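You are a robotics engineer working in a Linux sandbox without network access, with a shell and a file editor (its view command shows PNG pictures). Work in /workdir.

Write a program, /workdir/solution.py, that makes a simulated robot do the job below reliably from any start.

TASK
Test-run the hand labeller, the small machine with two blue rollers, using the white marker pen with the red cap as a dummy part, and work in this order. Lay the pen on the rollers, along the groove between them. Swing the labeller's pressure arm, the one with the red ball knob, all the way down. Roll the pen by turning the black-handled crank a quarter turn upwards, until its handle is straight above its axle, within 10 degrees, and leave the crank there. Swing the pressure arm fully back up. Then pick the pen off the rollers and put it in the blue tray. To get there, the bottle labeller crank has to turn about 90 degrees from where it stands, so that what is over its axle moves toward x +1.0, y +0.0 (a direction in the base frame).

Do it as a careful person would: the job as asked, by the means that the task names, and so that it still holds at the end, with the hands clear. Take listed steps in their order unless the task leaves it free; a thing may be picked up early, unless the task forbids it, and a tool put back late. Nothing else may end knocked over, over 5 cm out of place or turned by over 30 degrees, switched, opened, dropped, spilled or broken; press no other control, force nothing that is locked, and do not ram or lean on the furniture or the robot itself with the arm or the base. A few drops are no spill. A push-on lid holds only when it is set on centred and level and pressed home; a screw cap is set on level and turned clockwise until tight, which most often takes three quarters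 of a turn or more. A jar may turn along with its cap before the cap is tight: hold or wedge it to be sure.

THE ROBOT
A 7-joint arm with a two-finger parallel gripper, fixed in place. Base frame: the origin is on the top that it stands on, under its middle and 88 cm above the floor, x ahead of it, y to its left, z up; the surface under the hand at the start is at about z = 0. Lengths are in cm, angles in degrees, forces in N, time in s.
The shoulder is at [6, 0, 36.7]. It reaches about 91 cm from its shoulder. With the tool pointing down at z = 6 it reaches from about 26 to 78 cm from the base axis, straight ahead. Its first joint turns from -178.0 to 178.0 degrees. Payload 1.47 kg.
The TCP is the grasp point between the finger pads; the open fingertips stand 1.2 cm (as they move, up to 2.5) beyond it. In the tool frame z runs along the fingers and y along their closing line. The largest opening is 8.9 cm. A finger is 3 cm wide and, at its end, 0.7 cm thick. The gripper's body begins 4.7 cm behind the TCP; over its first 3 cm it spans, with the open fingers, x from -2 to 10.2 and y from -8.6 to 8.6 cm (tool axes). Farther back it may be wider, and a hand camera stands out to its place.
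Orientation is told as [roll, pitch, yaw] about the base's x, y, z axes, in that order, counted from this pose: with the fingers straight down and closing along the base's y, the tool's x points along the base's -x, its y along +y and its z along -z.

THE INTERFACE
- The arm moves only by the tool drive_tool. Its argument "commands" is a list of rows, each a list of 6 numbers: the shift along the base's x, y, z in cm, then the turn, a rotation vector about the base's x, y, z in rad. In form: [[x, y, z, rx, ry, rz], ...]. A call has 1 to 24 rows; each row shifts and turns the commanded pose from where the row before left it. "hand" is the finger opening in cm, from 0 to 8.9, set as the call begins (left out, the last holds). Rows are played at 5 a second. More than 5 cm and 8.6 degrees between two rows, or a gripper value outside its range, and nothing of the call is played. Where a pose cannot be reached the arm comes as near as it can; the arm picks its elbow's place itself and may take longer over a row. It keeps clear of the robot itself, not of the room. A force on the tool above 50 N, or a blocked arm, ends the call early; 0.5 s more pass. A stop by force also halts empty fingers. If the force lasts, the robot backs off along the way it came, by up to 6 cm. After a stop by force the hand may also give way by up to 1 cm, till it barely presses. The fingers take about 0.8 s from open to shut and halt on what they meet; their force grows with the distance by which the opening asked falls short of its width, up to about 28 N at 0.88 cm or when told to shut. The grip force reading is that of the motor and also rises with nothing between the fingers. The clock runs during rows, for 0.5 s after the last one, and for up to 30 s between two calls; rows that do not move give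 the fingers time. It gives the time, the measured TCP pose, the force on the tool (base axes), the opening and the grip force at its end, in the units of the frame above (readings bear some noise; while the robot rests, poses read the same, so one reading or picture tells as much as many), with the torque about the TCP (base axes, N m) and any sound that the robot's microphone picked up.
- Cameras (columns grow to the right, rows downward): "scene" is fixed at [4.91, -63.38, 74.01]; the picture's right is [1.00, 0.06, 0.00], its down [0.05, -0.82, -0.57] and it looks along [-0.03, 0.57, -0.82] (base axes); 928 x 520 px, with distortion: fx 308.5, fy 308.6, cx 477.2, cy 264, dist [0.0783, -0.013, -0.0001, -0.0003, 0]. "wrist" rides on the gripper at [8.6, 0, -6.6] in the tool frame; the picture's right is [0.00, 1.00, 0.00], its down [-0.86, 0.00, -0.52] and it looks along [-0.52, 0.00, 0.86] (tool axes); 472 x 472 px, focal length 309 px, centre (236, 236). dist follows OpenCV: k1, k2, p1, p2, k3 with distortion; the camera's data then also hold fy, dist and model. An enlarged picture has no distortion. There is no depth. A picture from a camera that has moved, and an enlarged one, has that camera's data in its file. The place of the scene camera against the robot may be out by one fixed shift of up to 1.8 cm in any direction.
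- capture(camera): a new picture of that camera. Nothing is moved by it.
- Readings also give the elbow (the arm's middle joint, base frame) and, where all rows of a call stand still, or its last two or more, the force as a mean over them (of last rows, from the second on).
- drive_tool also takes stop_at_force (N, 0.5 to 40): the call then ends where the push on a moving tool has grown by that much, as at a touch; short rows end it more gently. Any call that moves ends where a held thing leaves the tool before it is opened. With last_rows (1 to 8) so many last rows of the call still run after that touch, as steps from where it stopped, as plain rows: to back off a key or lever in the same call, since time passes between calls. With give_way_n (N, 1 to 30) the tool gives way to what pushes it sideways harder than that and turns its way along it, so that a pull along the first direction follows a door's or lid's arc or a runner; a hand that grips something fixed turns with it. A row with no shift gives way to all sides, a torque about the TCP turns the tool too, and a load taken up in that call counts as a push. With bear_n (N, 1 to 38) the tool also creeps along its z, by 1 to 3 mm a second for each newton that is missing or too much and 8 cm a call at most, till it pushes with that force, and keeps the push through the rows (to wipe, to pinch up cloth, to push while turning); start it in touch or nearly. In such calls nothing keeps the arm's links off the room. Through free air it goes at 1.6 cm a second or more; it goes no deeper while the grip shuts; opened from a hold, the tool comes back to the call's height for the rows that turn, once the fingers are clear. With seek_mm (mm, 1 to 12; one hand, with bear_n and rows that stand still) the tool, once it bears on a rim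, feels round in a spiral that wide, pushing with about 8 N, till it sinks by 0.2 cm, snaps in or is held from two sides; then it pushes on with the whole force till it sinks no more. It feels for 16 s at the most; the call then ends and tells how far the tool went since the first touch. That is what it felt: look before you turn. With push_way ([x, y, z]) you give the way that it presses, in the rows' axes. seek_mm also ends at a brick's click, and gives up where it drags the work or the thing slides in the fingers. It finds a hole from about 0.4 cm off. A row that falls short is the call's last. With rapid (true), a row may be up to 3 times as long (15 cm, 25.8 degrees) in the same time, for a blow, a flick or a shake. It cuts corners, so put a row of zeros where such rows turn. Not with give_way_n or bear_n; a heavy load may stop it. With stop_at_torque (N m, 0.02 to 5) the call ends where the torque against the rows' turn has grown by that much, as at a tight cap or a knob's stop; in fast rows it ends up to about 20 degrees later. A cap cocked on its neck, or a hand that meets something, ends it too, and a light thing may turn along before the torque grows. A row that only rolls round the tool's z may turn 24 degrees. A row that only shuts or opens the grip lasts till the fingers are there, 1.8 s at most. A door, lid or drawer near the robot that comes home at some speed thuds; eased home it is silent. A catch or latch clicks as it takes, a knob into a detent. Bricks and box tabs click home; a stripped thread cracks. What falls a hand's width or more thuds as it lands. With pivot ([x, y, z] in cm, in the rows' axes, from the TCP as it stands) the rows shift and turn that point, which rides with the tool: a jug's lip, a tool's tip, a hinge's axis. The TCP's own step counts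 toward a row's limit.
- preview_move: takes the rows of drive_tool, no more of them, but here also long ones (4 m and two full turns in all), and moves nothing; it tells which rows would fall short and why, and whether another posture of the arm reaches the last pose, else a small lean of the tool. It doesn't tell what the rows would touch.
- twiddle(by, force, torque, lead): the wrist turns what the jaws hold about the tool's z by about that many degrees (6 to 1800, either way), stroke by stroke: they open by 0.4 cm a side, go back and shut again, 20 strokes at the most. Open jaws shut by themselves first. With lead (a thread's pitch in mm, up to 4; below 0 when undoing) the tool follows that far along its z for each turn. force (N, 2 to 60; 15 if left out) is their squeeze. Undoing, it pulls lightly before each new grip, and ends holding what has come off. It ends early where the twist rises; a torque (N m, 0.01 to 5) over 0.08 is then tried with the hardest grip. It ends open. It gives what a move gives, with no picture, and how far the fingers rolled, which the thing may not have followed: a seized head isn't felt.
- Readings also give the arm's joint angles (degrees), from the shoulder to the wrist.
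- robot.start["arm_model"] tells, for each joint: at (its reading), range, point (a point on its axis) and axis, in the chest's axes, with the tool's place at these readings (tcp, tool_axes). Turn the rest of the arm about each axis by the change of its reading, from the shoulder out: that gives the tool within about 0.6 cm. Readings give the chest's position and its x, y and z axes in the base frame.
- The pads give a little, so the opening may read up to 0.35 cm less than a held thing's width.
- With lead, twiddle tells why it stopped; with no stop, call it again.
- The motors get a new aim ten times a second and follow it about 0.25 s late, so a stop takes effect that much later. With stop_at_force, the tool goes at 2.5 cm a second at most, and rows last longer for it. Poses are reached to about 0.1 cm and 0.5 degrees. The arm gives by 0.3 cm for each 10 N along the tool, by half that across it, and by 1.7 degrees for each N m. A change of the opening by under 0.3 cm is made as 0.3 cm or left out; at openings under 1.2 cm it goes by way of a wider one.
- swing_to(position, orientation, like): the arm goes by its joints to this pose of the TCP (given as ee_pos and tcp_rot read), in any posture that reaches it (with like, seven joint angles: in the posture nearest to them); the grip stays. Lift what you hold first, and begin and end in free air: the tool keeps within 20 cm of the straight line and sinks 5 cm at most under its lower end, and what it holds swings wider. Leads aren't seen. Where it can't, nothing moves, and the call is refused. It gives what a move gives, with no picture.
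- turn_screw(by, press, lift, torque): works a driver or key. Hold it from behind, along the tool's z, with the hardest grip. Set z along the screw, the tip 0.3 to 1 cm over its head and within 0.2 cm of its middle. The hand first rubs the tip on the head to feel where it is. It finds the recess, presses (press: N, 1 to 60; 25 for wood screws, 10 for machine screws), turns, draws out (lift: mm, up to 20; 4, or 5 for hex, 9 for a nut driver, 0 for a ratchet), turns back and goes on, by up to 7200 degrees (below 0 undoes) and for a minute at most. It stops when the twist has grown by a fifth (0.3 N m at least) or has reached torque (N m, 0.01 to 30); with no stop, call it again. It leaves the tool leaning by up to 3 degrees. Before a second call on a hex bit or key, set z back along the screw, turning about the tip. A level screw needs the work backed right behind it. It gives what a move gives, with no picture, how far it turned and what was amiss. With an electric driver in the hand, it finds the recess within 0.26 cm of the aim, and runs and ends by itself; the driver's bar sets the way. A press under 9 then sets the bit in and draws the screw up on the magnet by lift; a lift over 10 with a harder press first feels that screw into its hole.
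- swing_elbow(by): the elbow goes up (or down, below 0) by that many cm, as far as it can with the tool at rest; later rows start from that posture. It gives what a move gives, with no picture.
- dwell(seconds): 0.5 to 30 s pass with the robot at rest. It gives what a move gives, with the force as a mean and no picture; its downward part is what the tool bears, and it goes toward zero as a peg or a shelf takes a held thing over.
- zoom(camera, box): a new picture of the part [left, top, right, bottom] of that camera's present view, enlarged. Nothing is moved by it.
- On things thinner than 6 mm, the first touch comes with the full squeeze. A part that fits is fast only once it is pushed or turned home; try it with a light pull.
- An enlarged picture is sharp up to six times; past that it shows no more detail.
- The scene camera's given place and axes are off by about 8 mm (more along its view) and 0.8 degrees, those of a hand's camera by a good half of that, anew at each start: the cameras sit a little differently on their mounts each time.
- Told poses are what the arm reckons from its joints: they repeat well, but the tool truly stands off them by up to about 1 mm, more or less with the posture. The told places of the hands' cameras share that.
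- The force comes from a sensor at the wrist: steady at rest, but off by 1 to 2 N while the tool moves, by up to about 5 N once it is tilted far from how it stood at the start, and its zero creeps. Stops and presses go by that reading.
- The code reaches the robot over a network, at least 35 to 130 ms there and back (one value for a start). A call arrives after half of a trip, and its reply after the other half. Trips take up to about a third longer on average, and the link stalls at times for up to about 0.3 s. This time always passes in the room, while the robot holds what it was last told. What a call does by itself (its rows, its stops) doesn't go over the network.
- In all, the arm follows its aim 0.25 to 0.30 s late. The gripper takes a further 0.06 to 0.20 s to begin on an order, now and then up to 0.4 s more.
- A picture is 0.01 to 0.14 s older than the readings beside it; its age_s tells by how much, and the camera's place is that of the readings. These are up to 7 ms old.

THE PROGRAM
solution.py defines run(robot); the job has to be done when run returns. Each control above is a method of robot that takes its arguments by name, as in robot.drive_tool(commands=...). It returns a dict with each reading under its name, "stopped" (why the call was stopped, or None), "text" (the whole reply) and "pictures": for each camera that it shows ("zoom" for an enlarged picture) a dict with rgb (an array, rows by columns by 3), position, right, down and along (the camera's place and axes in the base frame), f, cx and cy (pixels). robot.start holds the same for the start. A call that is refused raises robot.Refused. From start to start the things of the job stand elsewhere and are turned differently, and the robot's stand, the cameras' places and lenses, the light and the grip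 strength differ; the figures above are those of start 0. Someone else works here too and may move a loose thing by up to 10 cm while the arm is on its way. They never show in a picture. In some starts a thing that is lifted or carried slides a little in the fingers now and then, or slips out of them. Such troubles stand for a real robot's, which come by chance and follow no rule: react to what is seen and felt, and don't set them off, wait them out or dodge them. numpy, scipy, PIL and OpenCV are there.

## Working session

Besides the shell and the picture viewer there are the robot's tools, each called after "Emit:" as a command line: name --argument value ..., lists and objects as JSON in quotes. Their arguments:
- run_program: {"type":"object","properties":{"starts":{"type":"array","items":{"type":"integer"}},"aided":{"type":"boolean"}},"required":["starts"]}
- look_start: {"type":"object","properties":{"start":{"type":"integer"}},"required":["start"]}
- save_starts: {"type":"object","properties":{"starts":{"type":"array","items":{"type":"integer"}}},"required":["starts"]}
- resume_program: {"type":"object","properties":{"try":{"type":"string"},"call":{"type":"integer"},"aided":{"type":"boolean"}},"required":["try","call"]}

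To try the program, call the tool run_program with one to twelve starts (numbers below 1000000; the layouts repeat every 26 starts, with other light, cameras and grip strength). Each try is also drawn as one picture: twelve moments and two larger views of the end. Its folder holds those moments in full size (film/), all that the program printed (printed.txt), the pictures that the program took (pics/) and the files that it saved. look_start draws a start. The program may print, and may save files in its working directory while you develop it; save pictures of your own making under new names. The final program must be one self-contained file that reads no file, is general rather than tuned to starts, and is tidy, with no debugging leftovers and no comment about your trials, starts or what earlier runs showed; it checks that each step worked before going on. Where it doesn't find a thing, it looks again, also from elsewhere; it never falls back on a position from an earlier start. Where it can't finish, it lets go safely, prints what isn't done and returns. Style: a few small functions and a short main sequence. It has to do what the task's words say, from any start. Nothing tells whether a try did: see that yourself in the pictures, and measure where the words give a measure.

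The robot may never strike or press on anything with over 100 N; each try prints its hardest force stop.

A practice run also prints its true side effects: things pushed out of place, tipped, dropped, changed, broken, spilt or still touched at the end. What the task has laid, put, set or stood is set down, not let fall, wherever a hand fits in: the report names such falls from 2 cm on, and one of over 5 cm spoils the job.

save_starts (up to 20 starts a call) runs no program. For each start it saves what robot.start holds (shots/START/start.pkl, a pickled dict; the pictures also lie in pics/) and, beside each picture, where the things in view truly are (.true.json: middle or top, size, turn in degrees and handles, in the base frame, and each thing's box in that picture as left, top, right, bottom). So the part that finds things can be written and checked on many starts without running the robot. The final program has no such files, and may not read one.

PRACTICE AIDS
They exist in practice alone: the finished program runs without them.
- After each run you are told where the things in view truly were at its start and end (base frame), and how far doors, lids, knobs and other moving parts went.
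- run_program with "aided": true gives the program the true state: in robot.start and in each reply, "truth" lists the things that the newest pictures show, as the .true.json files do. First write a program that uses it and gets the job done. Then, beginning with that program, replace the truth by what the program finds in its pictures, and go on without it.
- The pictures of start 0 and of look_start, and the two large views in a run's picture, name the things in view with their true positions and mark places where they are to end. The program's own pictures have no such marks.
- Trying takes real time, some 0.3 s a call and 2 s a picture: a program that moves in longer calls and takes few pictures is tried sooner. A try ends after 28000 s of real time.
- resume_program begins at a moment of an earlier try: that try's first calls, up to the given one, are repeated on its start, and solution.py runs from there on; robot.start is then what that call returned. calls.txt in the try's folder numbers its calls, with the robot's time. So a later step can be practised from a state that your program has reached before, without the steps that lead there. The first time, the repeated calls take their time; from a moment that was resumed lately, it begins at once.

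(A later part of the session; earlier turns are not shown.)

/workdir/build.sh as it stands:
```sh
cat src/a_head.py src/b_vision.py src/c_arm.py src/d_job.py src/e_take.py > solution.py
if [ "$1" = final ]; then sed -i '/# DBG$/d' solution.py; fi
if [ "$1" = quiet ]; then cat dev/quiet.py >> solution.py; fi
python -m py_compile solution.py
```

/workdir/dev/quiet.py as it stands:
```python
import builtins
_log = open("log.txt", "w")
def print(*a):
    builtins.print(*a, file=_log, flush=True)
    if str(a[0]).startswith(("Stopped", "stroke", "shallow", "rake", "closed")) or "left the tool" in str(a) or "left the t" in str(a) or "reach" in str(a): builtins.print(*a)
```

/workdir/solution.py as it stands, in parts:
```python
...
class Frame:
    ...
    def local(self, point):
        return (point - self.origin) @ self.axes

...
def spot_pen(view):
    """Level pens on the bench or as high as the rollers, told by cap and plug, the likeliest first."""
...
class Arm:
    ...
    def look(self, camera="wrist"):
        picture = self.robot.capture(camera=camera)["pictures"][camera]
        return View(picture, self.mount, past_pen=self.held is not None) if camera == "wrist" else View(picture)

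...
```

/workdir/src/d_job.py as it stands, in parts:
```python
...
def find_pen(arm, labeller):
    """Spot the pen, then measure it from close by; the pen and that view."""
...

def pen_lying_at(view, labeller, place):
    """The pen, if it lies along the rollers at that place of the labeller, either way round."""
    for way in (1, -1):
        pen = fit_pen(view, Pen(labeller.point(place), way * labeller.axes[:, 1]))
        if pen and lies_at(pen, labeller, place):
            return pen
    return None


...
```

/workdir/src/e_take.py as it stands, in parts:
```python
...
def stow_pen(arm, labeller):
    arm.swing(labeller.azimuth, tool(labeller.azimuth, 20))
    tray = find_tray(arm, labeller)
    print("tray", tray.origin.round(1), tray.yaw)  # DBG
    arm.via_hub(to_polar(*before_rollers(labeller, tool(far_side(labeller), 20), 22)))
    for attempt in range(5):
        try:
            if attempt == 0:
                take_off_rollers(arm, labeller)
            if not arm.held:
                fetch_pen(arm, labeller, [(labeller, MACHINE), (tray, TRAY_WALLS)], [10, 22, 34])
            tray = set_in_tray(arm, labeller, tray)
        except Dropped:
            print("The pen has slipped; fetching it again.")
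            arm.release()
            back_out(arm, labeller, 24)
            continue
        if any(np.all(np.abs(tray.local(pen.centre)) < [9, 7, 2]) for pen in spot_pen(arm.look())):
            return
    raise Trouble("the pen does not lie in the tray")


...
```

View /workdir/dev/m/f088.png

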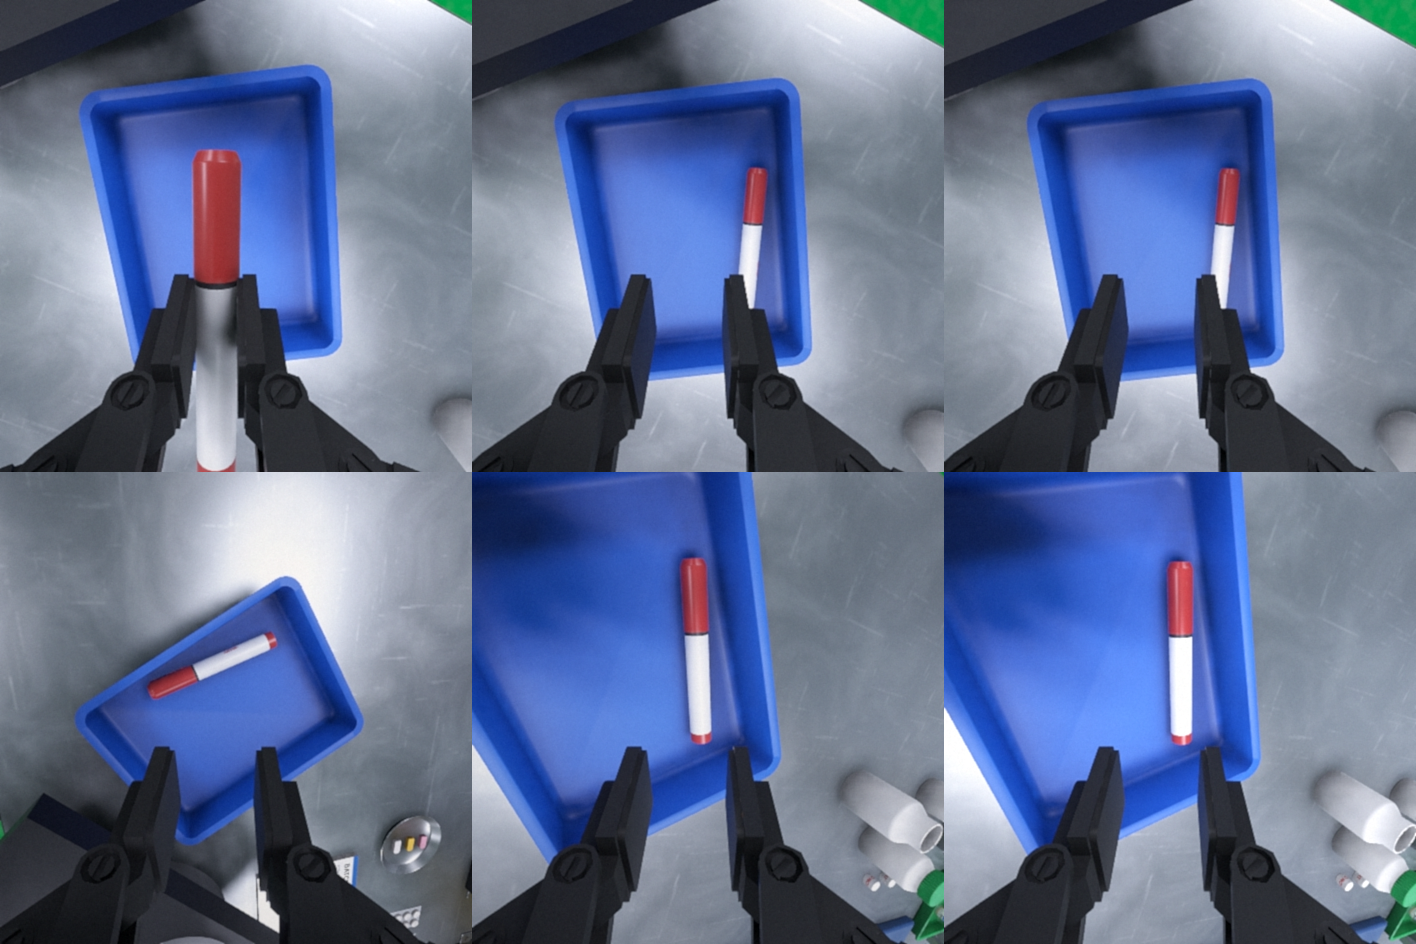

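```bash
cd /workdir && python - <<'E'
from dev.sub import sub
sub('src/e_take.py',
 ('''        if any(np.all(np.abs(tray.local(pen.centre)) < [9, 7, 2]) for pen in spot_pen(arm.look())):
            return
''','''        if lies_in(spot_pen(arm.look()), tray) or lies_in(find_pen(arm, labeller)[:1], tray):
            return
'''))
sub('src/d_job.py',
 ('''def pen_lying_at(view, labeller, place):''','''def lies_in(pen, tray):
    return np.all(np.abs(tray.local(pen.centre)) < [9, 7.5, 2.5])


def pen_lying_at(view, labeller, place):'''))
sub('src/e_take.py',
 ('''        if lies_in(spot_pen(arm.look()), tray) or lies_in(find_pen(arm, labeller)[:1], tray):
''','''        if any(lies_in(pen, tray) for pen in spot_pen(arm.look())) or lies_in(find_pen(arm, labeller)[0], tray):
'''))
E
sh build.sh final && grep -c DBG solution.py; awk 'length>120' solution.py; wc -l solution.py; sed -n '/^def stow_pen/,/^def let_go/p' solution.py; cp solution.py dev/v_089.py
```

```text
0
1070 solution.py
def stow_pen(arm, labeller):
    arm.swing(labeller.azimuth, tool(labeller.azimuth, 20))
    tray = find_tray(arm, labeller)
    arm.via_hub(to_polar(*before_rollers(labeller, tool(far_side(labeller), 20), 22)))
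    for attempt in range(5):
        try:
            if attempt == 0:
                take_off_rollers(arm, labeller)
            if not arm.held:
                fetch_pen(arm, labeller, [(labeller, MACHINE), (tray, TRAY_WALLS)], [10, 22, 34])
            tray = set_in_tray(arm, labeller, tray)
        except Dropped:
            print("The pen has slipped; fetching it again.")
            arm.release()
            back_out(arm, labeller, 24)
            continue
        if any(lies_in(pen, tray) for pen in spot_pen(arm.look())) or lies_in(find_pen(arm, labeller)[0], tray):
            return
    raise Trouble("the pen does not lie in the tray")


def let_go(arm, labeller):
```

Emit:
run_program --starts '[1043,1045,1047,1049,1051,1052,1054,1055,1057,1058,1060,1062]'

```text
start 1043: the program ran to its end; ended at 206 s after 117 calls; force stops 0; side effects: none; picture: runs/089_start1043/film.png
truly, at the start (base frame, cm): marker pen middle [31.1, -41.4, 0.9], turned -59.0 degrees; bottle labeller rollers top [57.0, -40.0, 6.7], turned -90.0 degrees; bottle labeller pressure arm middle [64.2, -40.0, 20.6], turned to -0.0 degrees (shut 0.0, open 85.0); bottle labeller crank middle [54.0, -43.8, 6.0], turned to 90.0 degrees (shut 0.0, open 360.0); catch tray middle [24.4, -73.8, 2.5], turned -93.0 degrees; vial crimper lever middle [52.8, -17.4, 30.0], turned to -0.0 degrees (shut 0.0, open 70.0); bottle cap middle [20.0, -21.0, 9.3], turned 155.0 degrees; bottle cap middle [28.0, -30.0, 9.3], turned -61.0 degrees; vial crimper ram middle [54.5, -11.0, 16.6], slid to -0.0 (shut 0.0, open 4.5); pill bottle middle [20.0, -21.0, 4.9], turned 155.0 degrees; pill bottle middle [28.0, -30.0, 4.9], turned -61.0 degrees
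truly, at the end (base frame, cm): marker pen middle [24.0, -72.7, 1.3], turned 62.0 degrees; bottle labeller rollers top [57.0, -40.0, 6.7], turned -90.0 degrees; bottle labeller pressure arm middle [64.2, -40.0, 20.6], turned to -0.0 degrees (shut 0.0, open 85.0); bottle labeller crank middle [54.9, -43.8, 6.9], turned to 180.6 degrees (shut 0.0, open 360.0); catch tray middle [24.4, -73.8, 2.5], turned -93.0 degrees; sample tablet middle [35.8, -93.0, 0.8], turned -90.0 degrees; sample tablet middle [38.0, -93.0, 0.8], turned -90.0 degrees; sample dish middle [38.0, -93.0, 0.7], turned -90.0 degrees; sample tablet middle [40.2, -93.0, 0.8], turned -90.0 degrees; record pad middle [22.5, -99.0, 0.5], turned -87.0 degrees; pill bottle middle [20.0, -39.0, 4.9], turned -40.0 degrees; thickness gauge data key middle [54.2, -99.0, 15.3], slid to -0.0 (shut 0.0, open 0.3); thickness gauge plunger middle [56.3, -99.0, 24.4], slid to 4.99 (shut 0.0, open 5.0)
truly, parts that move: bottle labeller pressure arm turns from 0 (shut) to 85 (open) degrees: -0 at the start, -0 to 85 on the way, -0 at the end; bottle labeller crank turns from 0 (shut) to 360 (open) degrees: 90 at the start, 90 to 180.6 on the way, 180.6 at the end; vial crimper lever turns from 0 (shut) to 70 (open) degrees: -0 at the start, -0 to -0 on the way, -0 at the end; vial crimper ram slides from 0 (shut) to 45 (open) mm: -0 at the start, -0 to -0 on the way, -0 at the end; bottle labeller idle roller turns from 0 (shut) to 360 (open) degrees: 0 at the start, -237.5 to 13.9 on the way, -133.6 at the end; syrup filler stroke dial turns from 0 (shut) to 180 (open) degrees: 90 at the start, 90 to 90 on the way, 90 at the end; syrup filler lever turns from 0 (shut) to 60 (open) degrees: -0 at the start, -0 to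 -0 on the way, -0 at the end; thickness gauge data key slides from 0 (shut) to 3 (open) mm: -0 at the start, -0 to -0 on the way, -0 at the end
Done: lay the pen on the rollers
Done: swing the pressure arm down
Done: turn the crank
Done: swing the pressure arm up
Done: put the pen in the tray

start 1045: the program ran to its end; ended at 202 s after 123 calls; force stops 0; side effects: none; picture: runs/089_start1045/film.png
truly, at the start (base frame, cm): marker pen middle [43.2, -42.3, 0.9], turned 67.0 degrees; bottle labeller rollers top [57.0, -40.0, 6.7], turned -90.0 degrees; bottle labeller pressure arm middle [64.2, -40.0, 20.6], turned to -0.0 degrees (shut 0.0, open 85.0); bottle labeller crank middle [54.0, -43.8, 6.0], turned to 90.0 degrees (shut 0.0, open 360.0); catch tray middle [24.5, -72.6, 2.5], turned 158.0 degrees; bottle cap middle [28.0, -30.0, 9.3], turned -61.0 degrees; vial crimper lever middle [52.8, -17.4, 30.0], turned to -0.0 degrees (shut 0.0, open 70.0); pill bottle middle [20.0, -39.0, 4.9], turned -40.0 degrees; bottle cap middle [20.0, -21.0, 9.3], turned 155.0 degrees; pill bottle middle [28.0, -30.0, 4.9], turned -61.0 degrees; pill bottle middle [20.0, -21.0, 4.9], turned 155.0 degrees
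truly, at the end (base frame, cm): marker pen middle [24.2, -72.5, 1.2], turned 5.0 degrees; bottle labeller rollers top [57.0, -40.0, 6.7], turned -90.0 degrees; bottle labeller pressure arm middle [64.2, -40.0, 20.6], turned to 0.0 degrees (shut 0.0, open 85.0); bottle labeller crank middle [54.9, -43.8, 6.9], turned to 179.2 degrees (shut 0.0, open 360.0); catch tray middle [24.5, -72.6, 2.5], turned 158.0 degrees; sample tablet middle [35.8, -93.0, 0.8], turned -90.0 degrees; sample tablet middle [38.0, -93.0, 0.8], turned -90.0 degrees; sample dish middle [38.0, -93.0, 0.7], turned -90.0 degrees; sample tablet middle [40.2, -93.0, 0.8], turned -90.0 degrees; record pad middle [22.5, -99.0, 0.5], turned -87.0 degrees; pill bottle middle [20.0, -39.0, 4.9], turned -40.0 degrees; thickness gauge plunger middle [56.3, -99.0, 24.4], slid to 4.99 (shut 0.0, open 5.0); bottle cap middle [28.0, -30.0, 9.3], turned -61.0 degrees
truly, parts that move: bottle labeller pressure arm turns from 0 (shut) to 85 (open) degrees: -0 at the start, -0 to 85 on the way, 0 at the end; bottle labeller crank turns from 0 (shut) to 360 (open) degrees: 90 at the start, 90 to 179.4 on the way, 179.2 at the end; vial crimper lever turns from 0 (shut) to 70 (open) degrees: -0 at the start, -0 to -0 on the way, -0 at the end; vial crimper ram slides from 0 (shut) to 45 (open) mm: -0 at the start, -0 to -0 on the way, -0 at the end; bottle labeller idle roller turns from 0 (shut) to 360 (open) degrees: 0 at the start, -214.9 to 0 on the way, -117.1 at the end; syrup filler stroke dial turns from 0 (shut) to 180 (open) degrees: 90 at the start, 90 to 90 on the way, 90 at the end; thickness gauge plunger slides from 0 (shut) to 50 (open) mm: 49.9 at the start, 49.9 to 49.9 on the way, 49.9 at the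 end
Done: lay the pen on the rollers
Done: swing the pressure arm down
Done: turn the crank
Done: swing the pressure arm up
Done: put the pen in the tray

start 1047: the program ran to its end; ended at 207 s after 113 calls; force stops 0; side effects: none; picture: runs/089_start1047/film.png
truly, at the start (base frame, cm): marker pen middle [34.6, -41.5, 0.9], turned -47.0 degrees; bottle labeller rollers top [57.0, -40.0, 6.7], turned -90.0 degrees; bottle labeller pressure arm middle [64.2, -40.0, 20.6], turned to -0.0 degrees (shut 0.0, open 85.0); bottle labeller crank middle [54.0, -43.8, 6.0], turned to 90.0 degrees (shut 0.0, open 360.0); catch tray middle [24.6, -62.7, 2.5], turned -28.0 degrees; vial crimper lever middle [52.8, -17.4, 30.0], turned to -0.0 degrees (shut 0.0, open 70.0); vial crimper ram middle [54.5, -11.0, 16.6], slid to -0.0 (shut 0.0, open 4.5); uncrimped vial middle [27.3, -4.8, 3.2], turned -159.0 degrees; uncrimped vial middle [27.3, 0.9, 3.2], turned 132.0 degrees; bottle cap middle [20.0, -21.0, 9.3], turned 155.0 degrees; serum vial middle [49.0, 9.5, 3.2], turned 24.0 degrees; uncrimped vial middle [27.0, 6.7, 3.2], turned 142.0 degrees; desiccant canister middle [35.8, -16.5, 1.0], turned -107.0 degrees; tray middle [45.0, 6.5, 1.3], turned -90.0 degrees; uncrimped vial middle [20.7, -4.6, 3.2], turned -166.0 degrees; bottle cap middle [28.0, -30.0, 9.3], turned -61.0 degrees
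truly, at the end (base frame, cm): marker pen middle [24.3, -62.8, 1.2], turned -24.0 degrees; bottle labeller rollers top [57.0, -40.0, 6.7], turned -90.0 degrees; bottle labeller pressure arm middle [64.2, -40.0, 20.6], turned to 0.0 degrees (shut 0.0, open 85.0); bottle labeller crank middle [54.9, -43.8, 6.9], turned to 180.3 degrees (shut 0.0, open 360.0); catch tray middle [24.6, -62.7, 2.5], turned -28.0 degrees; sample tablet middle [35.8, -93.0, 0.8], turned -90.0 degrees; sample tablet middle [38.0, -93.0, 0.8], turned -90.0 degrees; sample dish middle [38.0, -93.0, 0.7], turned -90.0 degrees; sample tablet middle [40.2, -93.0, 0.8], turned -90.0 degrees; record pad middle [22.5, -99.0, 0.5], turned -87.0 degrees; bottle labeller idle roller middle [59.1, -40.0, 6.0], turned to -123.9 degrees (shut 0.0, open 360.0)
truly, parts that move: bottle labeller pressure arm turns from 0 (shut) to 85 (open) degrees: -0 at the start, -0 to 85 on the way, 0 at the end; bottle labeller crank turns from 0 (shut) to 360 (open) degrees: 90 at the start, 90 to 180.3 on the way, 180.3 at the end; vial crimper lever turns from 0 (shut) to 70 (open) degrees: -0 at the start, -0 to -0 on the way, -0 at the end; vial crimper ram slides from 0 (shut) to 45 (open) mm: -0 at the start, -0 to -0 on the way, -0 at the end; bottle labeller idle roller turns from 0 (shut) to 360 (open) degrees: 0 at the start, -200.1 to 0 on the way, -123.9 at the end; syrup filler stroke dial turns from 0 (shut) to 180 (open) degrees: 90 at the start, 90 to 90 on the way, 90 at the end; syrup filler lever turns from 0 (shut) to 60 (open) degrees: -0 at the start, -0 to -0 on the way, -0 at the end
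Done: lay the pen on the rollers
Done: swing the pressure arm down
Done: turn the crank
Done: swing the pressure arm up
Done: put the pen in the tray

start 1049: the program ran to its end; ended at 201 s after 121 calls; force stops 0; side effects: none; picture: runs/089_start1049/film.png
truly, at the start (base frame, cm): marker pen middle [30.4, -42.3, 0.9], turned -48.0 degrees; bottle labeller rollers top [57.0, -40.0, 6.7], turned -90.0 degrees; bottle labeller pressure arm middle [64.2, -40.0, 20.6], turned to -0.0 degrees (shut 0.0, open 85.0); bottle labeller crank middle [54.0, -43.8, 6.0], turned to 90.0 degrees (shut 0.0, open 360.0); catch tray middle [8.0, -72.6, 2.5], turned 135.0 degrees; vial crimper lever middle [52.8, -17.4, 30.0], turned to -0.0 degrees (shut 0.0, open 70.0); vial crimper ram middle [54.5, -11.0, 16.6], slid to -0.0 (shut 0.0, open 4.5)
truly, at the end (base frame, cm): marker pen middle [8.2, -72.8, 1.3], turned 102.0 degrees; bottle labeller rollers top [57.0, -40.0, 6.7], turned -90.0 degrees; bottle labeller pressure arm middle [64.2, -40.0, 20.6], turned to 0.0 degrees (shut 0.0, open 85.0); bottle labeller crank middle [54.8, -43.8, 6.9], turned to 177.3 degrees (shut 0.0, open 360.0); catch tray middle [8.0, -72.6, 2.5], turned 135.0 degrees; pill bottle middle [20.0, -39.0, 4.9], turned -40.0 degrees; sample dish middle [38.0, -93.0, 0.7], turned -90.0 degrees
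truly, parts that move: bottle labeller pressure arm turns from 0 (shut) to 85 (open) degrees: -0 at the start, -0 to 85 on the way, 0 at the end; bottle labeller crank turns from 0 (shut) to 360 (open) degrees: 90 at the start, 90 to 177.3 on the way, 177.3 at the end; vial crimper lever turns from 0 (shut) to 70 (open) degrees: -0 at the start, -0 to -0 on the way, -0 at the end; vial crimper ram slides from 0 (shut) to 45 (open) mm: -0 at the start, -0 to -0 on the way, -0 at the end; bottle labeller idle roller turns from 0 (shut) to 360 (open) degrees: 0 at the start, -266.7 to 1.4 on the way, -196.6 at the end; syrup filler stroke dial turns from 0 (shut) to 180 (open) degrees: 90 at the start, 90 to 90 on the way, 90 at the end; syrup filler lever turns from 0 (shut) to 60 (open) degrees: -0 at the start, -0 to -0 on the way, -0 at the end
Done: lay the pen on the rollers
Done: swing the pressure arm down
Done: turn the crank
Done: swing the pressure arm up
Done: put the pen in the tray

start 1051: the program ran to its end; ended at 244 s after 138 calls; force stops 0; side effects: none; picture: runs/089_start1051/film.png
truly, at the start (base frame, cm): marker pen middle [36.0, -46.4, 0.9], turned 32.0 degrees; bottle labeller rollers top [57.0, -40.0, 6.7], turned -90.0 degrees; bottle labeller pressure arm middle [64.2, -40.0, 20.6], turned to -0.0 degrees (shut 0.0, open 85.0); bottle labeller crank middle [54.0, -43.8, 6.0], turned to 90.0 degrees (shut 0.0, open 360.0); catch tray middle [21.7, -69.3, 2.5], turned 122.0 degrees; vial crimper lever middle [52.8, -17.4, 30.0], turned to -0.0 degrees (shut 0.0, open 70.0); vial crimper ram middle [54.5, -11.0, 16.6], slid to -0.0 (shut 0.0, open 4.5); bottle cap middle [20.0, -21.0, 9.3], turned 155.0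 degrees
truly, at the end (base frame, cm): marker pen middle [21.1, -69.6, 1.4], turned 112.0 degrees; bottle labeller pressure arm middle [64.2, -40.0, 20.6], turned to 0.0 degrees (shut 0.0, open 85.0); catch tray middle [21.7, -69.3, 2.5], turned 122.0 degrees; bottle cap middle [28.0, -30.0, 9.3], turned -61.0 degrees; pill bottle middle [28.0, -30.0, 4.9], turned -61.0 degrees
truly, parts that move: bottle labeller pressure arm turns from 0 (shut) to 85 (open) degrees: -0 at the start, -0 to 85 on the way, 0 at the end; bottle labeller crank turns from 0 (shut) to 360 (open) degrees: 90 at the start, 90 to 180.5 on the way, 180.5 at the end; vial crimper lever turns from 0 (shut) to 70 (open) degrees: -0 at the start, -0 to -0 on the way, -0 at the end; vial crimper ram slides from 0 (shut) to 45 (open) mm: -0 at the start, -0 to -0 on the way, -0 at the end; bottle labeller idle roller turns from 0 (shut) to 360 (open) degrees: 0 at the start, -204.6 to 0 on the way, -103.9 at the end; syrup filler stroke dial turns from 0 (shut) to 180 (open) degrees: 90 at the start, 90 to 90 on the way, 90 at the end; syrup filler lever turns from 0 (shut) to 60 (open) degrees: -0 at the start, -0 to -0 on the way, -0 at the end
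Done: lay the pen on the rollers
Done: swing the pressure arm down
Done: turn the crank
Done: swing the pressure arm up
The pen has slipped; fetching it again.
Done: put the pen in the tray

start 1052: the program ran to its end; ended at 226 s after 128 calls; force stops 0; side effects: none; picture: runs/089_start1052/film.png
truly, at the start (base frame, cm): marker pen middle [41.9, -47.1, 0.9], turned 133.0 degrees; bottle labeller rollers top [57.0, -40.0, 6.7], turned -90.0 degrees; bottle labeller pressure arm middle [64.2, -40.0, 20.6], turned to -0.0 degrees (shut 0.0, open 85.0); bottle labeller crank middle [54.0, -43.8, 6.0], turned to 90.0 degrees (shut 0.0, open 360.0); catch tray middle [-0.7, -77.3, 2.5], turned 24.0 degrees; vial crimper lever middle [52.8, -17.4, 30.0], turned to -0.0 degrees (shut 0.0, open 70.0); vial crimper ram middle [54.5, -11.0, 16.6], slid to -0.0 (shut 0.0, open 4.5); bottle cap middle [28.0, -30.0, 9.3], turned -61.0 degrees; bottle cap middle [20.0, -21.0, 9.3], turned 155.0 degrees; pill bottle middle [28.0, -30.0, 4.9], turned -61.0 degrees; desiccant canister middle [36.0, -25.4, 1.0], turned 16.0 degrees
truly, at the end (base frame, cm): marker pen middle [-0.7, -77.3, 1.4], turned 35.0 degrees; bottle labeller rollers top [57.0, -40.0, 6.7], turned -90.0 degrees; bottle labeller pressure arm middle [64.2, -40.0, 20.6], turned to -0.0 degrees (shut 0.0, open 85.0); bottle labeller crank middle [54.9, -43.8, 6.9], turned to 180.6 degrees (shut 0.0, open 360.0); catch tray middle [-0.7, -77.4, 2.5], turned 24.0 degrees; record pad middle [22.5, -99.0, 0.5], turned -87.0 degrees; sample tablet middle [35.8, -93.0, 0.8], turned -90.0 degrees
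truly, parts that move: bottle labeller pressure arm turns from 0 (shut) to 85 (open) degrees: -0 at the start, -0 to 85 on the way, -0 at the end; bottle labeller crank turns from 0 (shut) to 360 (open) degrees: 90 at the start, 90 to 180.6 on the way, 180.6 at the end; vial crimper lever turns from 0 (shut) to 70 (open) degrees: -0 at the start, -0 to -0 on the way, -0 at the end; vial crimper ram slides from 0 (shut) to 45 (open) mm: -0 at the start, -0 to -0 on the way, -0 at the end; bottle labeller idle roller turns from 0 (shut) to 360 (open) degrees: 0 at the start, -292.6 to 0.7 on the way, -192.1 at the end; syrup filler stroke dial turns from 0 (shut) to 180 (open) degrees: 90 at the start, 90 to 90 on the way, 90 at the end; syrup filler lever turns from 0 (shut) to 60 (open) degrees: -0 at the start, -0 to -0 on the way, -0 at the end; thickness gauge data key slides from 0 (shut) to 3 (open) mm: -0 at the start, -0 to -0 on the way, -0 at the end
Done: lay the pen on the rollers
Done: swing the pressure arm down
Done: turn the crank
Done: swing the pressure arm up
The pen has slipped; fetching it again.
Done: put the pen in the tray

start 1054: the program ran to its end; ended at 242 s after 143 calls; force stops 0; side effects: none; picture: runs/089_start1054/film.png
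truly, at the start (base frame, cm): marker pen middle [36.1, -41.7, 0.9], turned -32.0 degrees; bottle labeller rollers top [57.0, -40.0, 6.7], turned -90.0 degrees; bottle labeller pressure arm middle [64.2, -40.0, 20.6], turned to -0.0 degrees (shut 0.0, open 85.0); bottle labeller crank middle [54.0, -43.8, 6.0], turned to 90.0 degrees (shut 0.0, open 360.0); catch tray middle [26.4, -72.4, 2.5], turned -107.0 degrees; vial crimper lever middle [52.8, -17.4, 30.0], turned to -0.0 degrees (shut 0.0, open 70.0); vial crimper ram middle [54.5, -11.0, 16.6], slid to -0.0 (shut 0.0, open 4.5); bottle cap middle [20.0, -21.0, 9.3], turned 155.0 degrees; uncrimped vial middle [27.3, -4.8, 3.2], turned -159.0 degrees; uncrimped vial middle [27.3, 0.9, 3.2], turned 132.0 degrees; uncrimped vial middle [20.7, -4.6, 3.2], turned -166.0 degrees; uncrimped vial middle [27.0, 6.7, 3.2], turned 142.0 degrees; uncrimped vial middle [20.7, 1.0, 3.2], turned 39.0 degrees; bottle cap middle [28.0, -30.0, 9.3], turned -61.0 degrees
truly, at the end (base frame, cm): marker pen middle [25.4, -71.1, 1.2], turned 55.0 degrees; bottle labeller pressure arm middle [64.2, -40.0, 20.6], turned to 0.0 degrees (shut 0.0, open 85.0); bottle labeller crank middle [54.9, -43.8, 6.9], turned to 179.0 degrees (shut 0.0, open 360.0); catch tray middle [26.4, -72.4, 2.5], turned -107.0 degrees; sample tablet middle [35.8, -93.0, 0.8], turned -90.0 degrees; sample tablet middle [38.0, -93.0, 0.8], turned -90.0 degrees; sample dish middle [38.0, -93.0, 0.7], turned -90.0 degrees; sample tablet middle [40.2, -93.0, 0.8], turned -90.0 degrees; record pad middle [22.5, -99.0, 0.5], turned -87.0 degrees; pill bottle middle [20.0, -39.0, 4.9], turned -40.0 degrees; thickness gauge data key middle [54.2, -99.0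, 15.3], slid to -0.0 (shut 0.0, open 0.3); bottle cap middle [28.0, -30.0, 9.3], turned -61.0 degrees; thickness gauge plunger middle [56.3, -99.0, 24.4], slid to 4.99 (shut 0.0, open 5.0); pill bottle middle [28.0, -30.0, 4.9], turned -61.0 degrees
truly, parts that move: bottle labeller pressure arm turns from 0 (shut) to 85 (open) degrees: -0 at the start, -0 to 85 on the way, 0 at the end; bottle labeller crank turns from 0 (shut) to 360 (open) degrees: 90 at the start, 90 to 179 on the way, 179 at the end; vial crimper lever turns from 0 (shut) to 70 (open) degrees: -0 at the start, -0 to -0 on the way, -0 at the end; vial crimper ram slides from 0 (shut) to 45 (open) mm: -0 at the start, -0 to -0 on the way, -0 at the end; bottle labeller idle roller turns from 0 (shut) to 360 (open) degrees: 0 at the start, -116 to 4.3 on the way, -35.7 at the end; syrup filler stroke dial turns from 0 (shut) to 180 (open) degrees: 90 at the start, 90 to 90 on the way, 90 at the end; syrup filler lever turns from 0 (shut) to 60 (open) degrees: -0 at the start, -0 to -0 on the way, -0 at the end; thickness gauge data key slides from 0 (shut) to 3 (open) mm: -0 at the start, -0 to -0 on the way, -0 at the end
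Done: lay the pen on the rollers
Done: swing the pressure arm down
Done: turn the crank
Done: swing the pressure arm up
Done: put the pen in the tray

start 1055: the program ran to its end; ended at 224 s after 131 calls; force stops 0; side effects: none; picture: runs/089_start1055/film.png
truly, at the start (base frame, cm): marker pen middle [35.9, -42.8, 0.9], turned 102.0 degrees; bottle labeller rollers top [57.0, -40.0, 6.7], turned -90.0 degrees; bottle labeller pressure arm middle [64.2, -40.0, 20.6], turned to -0.0 degrees (shut 0.0, open 85.0); bottle labeller crank middle [54.0, -43.8, 6.0], turned to 90.0 degrees (shut 0.0, open 360.0); catch tray middle [2.6, -76.5, 2.5], turned 3.0 degrees; pill bottle middle [20.0, -39.0, 4.9], turned -40.0 degrees; bottle cap middle [28.0, -30.0, 9.3], turned -61.0 degrees; bottle cap middle [20.0, -21.0, 9.3], turned 155.0 degrees; pill bottle middle [28.0, -30.0, 4.9], turned -61.0 degrees; pill bottle middle [20.0, -21.0, 4.9], turned 155.0 degrees
truly, at the end (base frame, cm): marker pen middle [2.5, -77.1, 1.4], turned 36.0 degrees; bottle labeller rollers top [57.0, -40.0, 6.7], turned -90.0 degrees; bottle labeller pressure arm middle [64.2, -40.0, 20.6], turned to 0.0 degrees (shut 0.0, open 85.0); bottle labeller crank middle [54.9, -43.8, 6.9], turned to 181.1 degrees (shut 0.0, open 360.0); catch tray middle [2.6, -76.5, 2.5], turned 3.0 degrees; record pad middle [22.5, -99.0, 0.5], turned -87.0 degrees; sample tablet middle [35.8, -93.0, 0.8], turned -90.0 degrees; sample tablet middle [38.0, -93.0, 0.8], turned -90.0 degrees; pill bottle middle [20.0, -39.0, 4.9], turned -40.0 degrees; sample dish middle [38.0, -93.0, 0.7], turned -90.0 degrees
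truly, parts that move: bottle labeller pressure arm turns from 0 (shut) to 85 (open) degrees: -0 at the start, -0 to 85 on the way, 0 at the end; bottle labeller crank turns from 0 (shut) to 360 (open) degrees: 90 at the start, 90 to 181.1 on the way, 181.1 at the end; vial crimper lever turns from 0 (shut) to 70 (open) degrees: -0 at the start, -0 to -0 on the way, -0 at the end; vial crimper ram slides from 0 (shut) to 45 (open) mm: -0 at the start, -0 to -0 on the way, -0 at the end; bottle labeller idle roller turns from 0 (shut) to 360 (open) degrees: 0 at the start, -140.2 to 0 on the way, -50.2 at the end; syrup filler stroke dial turns from 0 (shut) to 180 (open) degrees: 90 at the start, 90 to 90 on the way, 90 at the end
Done: lay the pen on the rollers
Done: swing the pressure arm down
Done: turn the crank
Done: swing the pressure arm up
Done: put the pen in the tray

start 1057: the program ran to its end; ended at 197 s after 117 calls; force stops 0; side effects: none; picture: runs/089_start1057/film.png
truly, at the start (base frame, cm): marker pen middle [40.5, -42.4, 0.9], turned 128.0 degrees; bottle labeller rollers top [57.0, -40.0, 6.7], turned -90.0 degrees; bottle labeller pressure arm middle [64.2, -40.0, 20.6], turned to -0.0 degrees (shut 0.0, open 85.0); bottle labeller crank middle [54.0, -43.8, 6.0], turned to 90.0 degrees (shut 0.0, open 360.0); catch tray middle [19.6, -58.2, 2.5], turned -149.0 degrees; vial crimper lever middle [52.8, -17.4, 30.0], turned to -0.0 degrees (shut 0.0, open 70.0); bottle cap middle [28.0, -30.0, 9.3], turned -61.0 degrees; bottle cap middle [20.0, -21.0, 9.3], turned 155.0 degrees; vial crimper ram middle [54.5, -11.0, 16.6], slid to -0.0 (shut 0.0, open 4.5); pill bottle middle [28.0, -30.0, 4.9], turned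 -61.0 degrees; pill bottle middle [20.0, -21.0, 4.9], turned 155.0 degrees; pill bottle middle [20.0, -39.0, 4.9], turned -40.0 degrees
truly, at the end (base frame, cm): marker pen middle [19.3, -58.5, 1.3], turned 33.0 degrees; bottle labeller pressure arm middle [64.2, -40.0, 20.6], turned to -0.0 degrees (shut 0.0, open 85.0); bottle labeller crank middle [54.9, -43.8, 6.9], turned to 179.6 degrees (shut 0.0, open 360.0); catch tray middle [19.6, -58.2, 2.5], turned -149.0 degrees; pill bottle middle [20.0, -39.0, 4.9], turned -40.0 degrees; bottle cap middle [28.0, -30.0, 9.3], turned -61.0 degrees; pill bottle middle [28.0, -30.0, 4.9], turned -61.0 degrees; bottle cap middle [20.0, -21.0, 9.3], turned 155.0 degrees; pill bottle middle [20.0, -21.0, 4.9], turned 155.0 degrees; desiccant canister middle [36.0, -25.4, 1.0], turned 16.0 degrees; sample tablet middle [35.8, -93.0, 0.8], turned -90.0 degrees; sample tablet middle [38.0, -93.0, 0.8], turned -90.0 degrees; sample dish middle [38.0, -93.0, 0.7], turned -90.0 degrees; sample tablet middle [40.2, -93.0, 0.8], turned -90.0 degrees; desiccant canister middle [36.1, -20.9, 1.0], turned -162.0 degrees
truly, parts that move: bottle labeller pressure arm turns from 0 (shut) to 85 (open) degrees: -0 at the start, -0 to 85 on the way, -0 at the end; bottle labeller crank turns from 0 (shut) to 360 (open) degrees: 90 at the start, 90 to 179.6 on the way, 179.6 at the end; vial crimper lever turns from 0 (shut) to 70 (open) degrees: -0 at the start, -0 to -0 on the way, -0 at the end; vial crimper ram slides from 0 (shut) to 45 (open) mm: -0 at the start, -0 to -0 on the way, -0 at the end; bottle labeller idle roller turns from 0 (shut) to 360 (open) degrees: 0 at the start, -276.4 to 0.5 on the way, -160.4 at the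 end; syrup filler stroke dial turns from 0 (shut) to 180 (open) degrees: 90 at the start, 90 to 90 on the way, 90 at the end; syrup filler lever turns from 0 (shut) to 60 (open) degrees: -0 at the start, -0 to -0 on the way, -0 at the end
Done: lay the pen on the rollers
Done: swing the pressure arm down
Done: turn the crank
Done: swing the pressure arm up
Done: put the pen in the tray

start 1058: the program ran to its end; ended at 215 s after 121 calls; force stops 0; side effects: none; picture: runs/089_start1058/film.png
truly, at the start (base frame, cm): marker pen middle [40.9, -44.6, 0.9], turned -136.0 degrees; bottle labeller rollers top [57.0, -40.0, 6.7], turned -90.0 degrees; bottle labeller pressure arm middle [64.2, -40.0, 20.6], turned to -0.0 degrees (shut 0.0, open 85.0); bottle labeller crank middle [54.0, -43.8, 6.0], turned to 90.0 degrees (shut 0.0, open 360.0); catch tray middle [14.0, -73.1, 2.5], turned 110.0 degrees; vial crimper lever middle [52.8, -17.4, 30.0], turned to -0.0 degrees (shut 0.0, open 70.0); bottle cap middle [28.0, -30.0, 9.3], turned -61.0 degrees; bottle cap middle [20.0, -21.0, 9.3], turned 155.0 degrees; pill bottle middle [28.0, -30.0, 4.9], turned -61.0 degrees; pill bottle middle [20.0, -39.0, 4.9], turned -40.0 degrees; vial crimper ram middle [54.5, -11.0, 16.6], slid to -0.0 (shut 0.0, open 4.5); desiccant canister middle [36.0, -25.4, 1.0], turned 16.0 degrees; pill bottle middle [20.0, -21.0, 4.9], turned 155.0 degrees; bottle labeller idle roller middle [59.1, -40.0, 6.0], turned to 0.0 degrees (shut 0.0, open 360.0)
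truly, at the end (base frame, cm): marker pen middle [10.2, -75.0, 1.2], turned 139.0 degrees; bottle labeller rollers top [57.0, -40.0, 6.7], turned -90.0 degrees; bottle labeller pressure arm middle [64.2, -40.0, 20.6], turned to -0.0 degrees (shut 0.0, open 85.0); bottle labeller crank middle [54.9, -43.8, 6.9], turned to 180.9 degrees (shut 0.0, open 360.0); catch tray middle [14.0, -73.1, 2.5], turned 110.0 degrees; record pad middle [22.5, -99.0, 0.5], turned -87.0 degrees; sample tablet middle [35.8, -93.0, 0.8], turned -90.0 degrees; pill bottle middle [20.0, -39.0, 4.9], turned -40.0 degrees; sample tablet middle [38.0, -93.0, 0.8], turned -90.0 degrees; sample dish middle [38.0, -93.0, 0.7], turned -90.0 degrees; sample tablet middle [40.2, -93.0, 0.8], turned -90.0 degrees; bottle cap middle [28.0, -30.0, 9.3], turned -61.0 degrees
truly, parts that move: bottle labeller pressure arm turns from 0 (shut) to 85 (open) degrees: -0 at the start, -0 to 85 on the way, -0 at the end; bottle labeller crank turns from 0 (shut) to 360 (open) degrees: 90 at the start, 90 to 181.1 on the way, 180.9 at the end; vial crimper lever turns from 0 (shut) to 70 (open) degrees: -0 at the start, -0 to -0 on the way, -0 at the end; vial crimper ram slides from 0 (shut) to 45 (open) mm: -0 at the start, -0 to -0 on the way, -0 at the end; bottle labeller idle roller turns from 0 (shut) to 360 (open) degrees: 0 at the start, -202.1 to 0 on the way, -109.1 at the end; syrup filler stroke dial turns from 0 (shut) to 180 (open) degrees: 90 at the start, 90 to 90 on the way, 90 at the end; syrup filler lever turns from 0 (shut) to 60 (open) degrees: -0 at the start, -0 to -0 on the way, -0 at the end
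Done: lay the pen on the rollers
Done: swing the pressure arm down
Done: turn the crank
Done: swing the pressure arm up
Done: put the pen in the tray

start 1060: the program ran to its end; ended at 257 s after 154 calls; force stops 0; side effects: none; picture: runs/089_start1060/film.png
truly, at the start (base frame, cm): marker pen middle [33.5, -43.2, 0.9], turned -26.0 degrees; bottle labeller rollers top [57.0, -40.0, 6.7], turned -90.0 degrees; bottle labeller pressure arm middle [64.2, -40.0, 20.6], turned to -0.0 degrees (shut 0.0, open 85.0); bottle labeller crank middle [54.0, -43.8, 6.0], turned to 90.0 degrees (shut 0.0, open 360.0); catch tray middle [-1.2, -75.0, 2.5], turned -23.0 degrees; vial crimper lever middle [52.8, -17.4, 30.0], turned to -0.0 degrees (shut 0.0, open 70.0); bottle cap middle [28.0, -30.0, 9.3], turned -61.0 degrees; pill bottle middle [20.0, -39.0, 4.9], turned -40.0 degrees; bottle cap middle [20.0, -21.0, 9.3], turned 155.0 degrees; pill bottle middle [28.0, -30.0, 4.9], turned -61.0 degrees
truly, at the end (base frame, cm): marker pen middle [-0.5, -73.4, 1.2], turned -14.0 degrees; bottle labeller rollers top [57.0, -40.0, 6.7], turned -90.0 degrees; bottle labeller pressure arm middle [64.2, -40.0, 20.6], turned to -0.0 degrees (shut 0.0, open 85.0); bottle labeller crank middle [54.9, -43.8, 6.9], turned to 181.5 degrees (shut 0.0, open 360.0); catch tray middle [-1.2, -75.0, 2.5], turned -23.0 degrees; record pad middle [22.5, -99.0, 0.5], turned -87.0 degrees; pill bottle middle [20.0, -39.0, 4.9], turned -40.0 degrees
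truly, parts that move: bottle labeller pressure arm turns from 0 (shut) to 85 (open) degrees: -0 at the start, -0 to 85 on the way, -0 at the end; bottle labeller crank turns from 0 (shut) to 360 (open) degrees: 90 at the start, 90 to 181.7 on the way, 181.5 at the end; vial crimper lever turns from 0 (shut) to 70 (open) degrees: -0 at the start, -0 to -0 on the way, -0 at the end; vial crimper ram slides from 0 (shut) to 45 (open) mm: -0 at the start, -0 to -0 on the way, -0 at the end; bottle labeller idle roller turns from 0 (shut) to 360 (open) degrees: 0 at the start, -218.6 to 0.4 on the way, -135.6 at the end; syrup filler stroke dial turns from 0 (shut) to 180 (open) degrees: 90 at the start, 90 to 90 on the way, 90 at the end
The pen has slipped; fetching it again.
The pen has slipped; fetching it again.
Done: lay the pen on the rollers
Done: swing the pressure arm down
Done: turn the crank
Done: swing the pressure arm up
Done: put the pen in the tray

start 1062: the program ran to its end; ended at 197 s after 113 calls; force stops 0; side effects: none; picture: runs/089_start1062/film.png
truly, at the start (base frame, cm): marker pen middle [31.9, -45.4, 0.9], turned -134.0 degrees; bottle labeller rollers top [57.0, -40.0, 6.7], turned -90.0 degrees; bottle labeller pressure arm middle [64.2, -40.0, 20.6], turned to -0.0 degrees (shut 0.0, open 85.0); bottle labeller crank middle [54.0, -43.8, 6.0], turned to 90.0 degrees (shut 0.0, open 360.0); catch tray middle [13.1, -75.5, 2.5], turned 63.0 degrees; pill bottle middle [20.0, -39.0, 4.9], turned -40.0 degrees; bottle cap middle [28.0, -30.0, 9.3], turned -61.0 degrees; bottle cap middle [20.0, -21.0, 9.3], turned 155.0 degrees
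truly, at the end (base frame, cm): marker pen middle [13.1, -74.0, 1.2], turned 46.0 degrees; bottle labeller rollers top [57.0, -40.0, 6.7], turned -90.0 degrees; bottle labeller pressure arm middle [64.2, -40.0, 20.6], turned to 0.0 degrees (shut 0.0, open 85.0); bottle labeller crank middle [54.9, -43.8, 6.9], turned to 180.6 degrees (shut 0.0, open 360.0); catch tray middle [13.1, -75.5, 2.5], turned 63.0 degrees; record pad middle [22.5, -99.0, 0.5], turned -87.0 degrees; sample tablet middle [35.8, -93.0, 0.8], turned -90.0 degrees; sample dish middle [38.0, -93.0, 0.7], turned -90.0 degrees; pill bottle middle [20.0, -39.0, 4.9], turned -40.0 degrees
truly, parts that move: bottle labeller pressure arm turns from 0 (shut) to 85 (open) degrees: -0 at the start, -0 to 85 on the way, 0 at the end; bottle labeller crank turns from 0 (shut) to 360 (open) degrees: 90 at the start, 90 to 180.6 on the way, 180.6 at the end; vial crimper lever turns from 0 (shut) to 70 (open) degrees: -0 at the start, -0 to -0 on the way, -0 at the end; vial crimper ram slides from 0 (shut) to 45 (open) mm: -0 at the start, -0 to -0 on the way, -0 at the end; bottle labeller idle roller turns from 0 (shut) to 360 (open) degrees: 0 at the start, -176.1 to 2.1 on the way, -79.5 at the end; syrup filler stroke dial turns from 0 (shut) to 180 (open) degrees: 90 at the start, 90 to 90 on the way, 90 at the end
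Done: lay the pen on the rollers
Done: swing the pressure arm down
Done: turn the crank
Done: swing the pressure arm up
Done: put the pen in the tray
```

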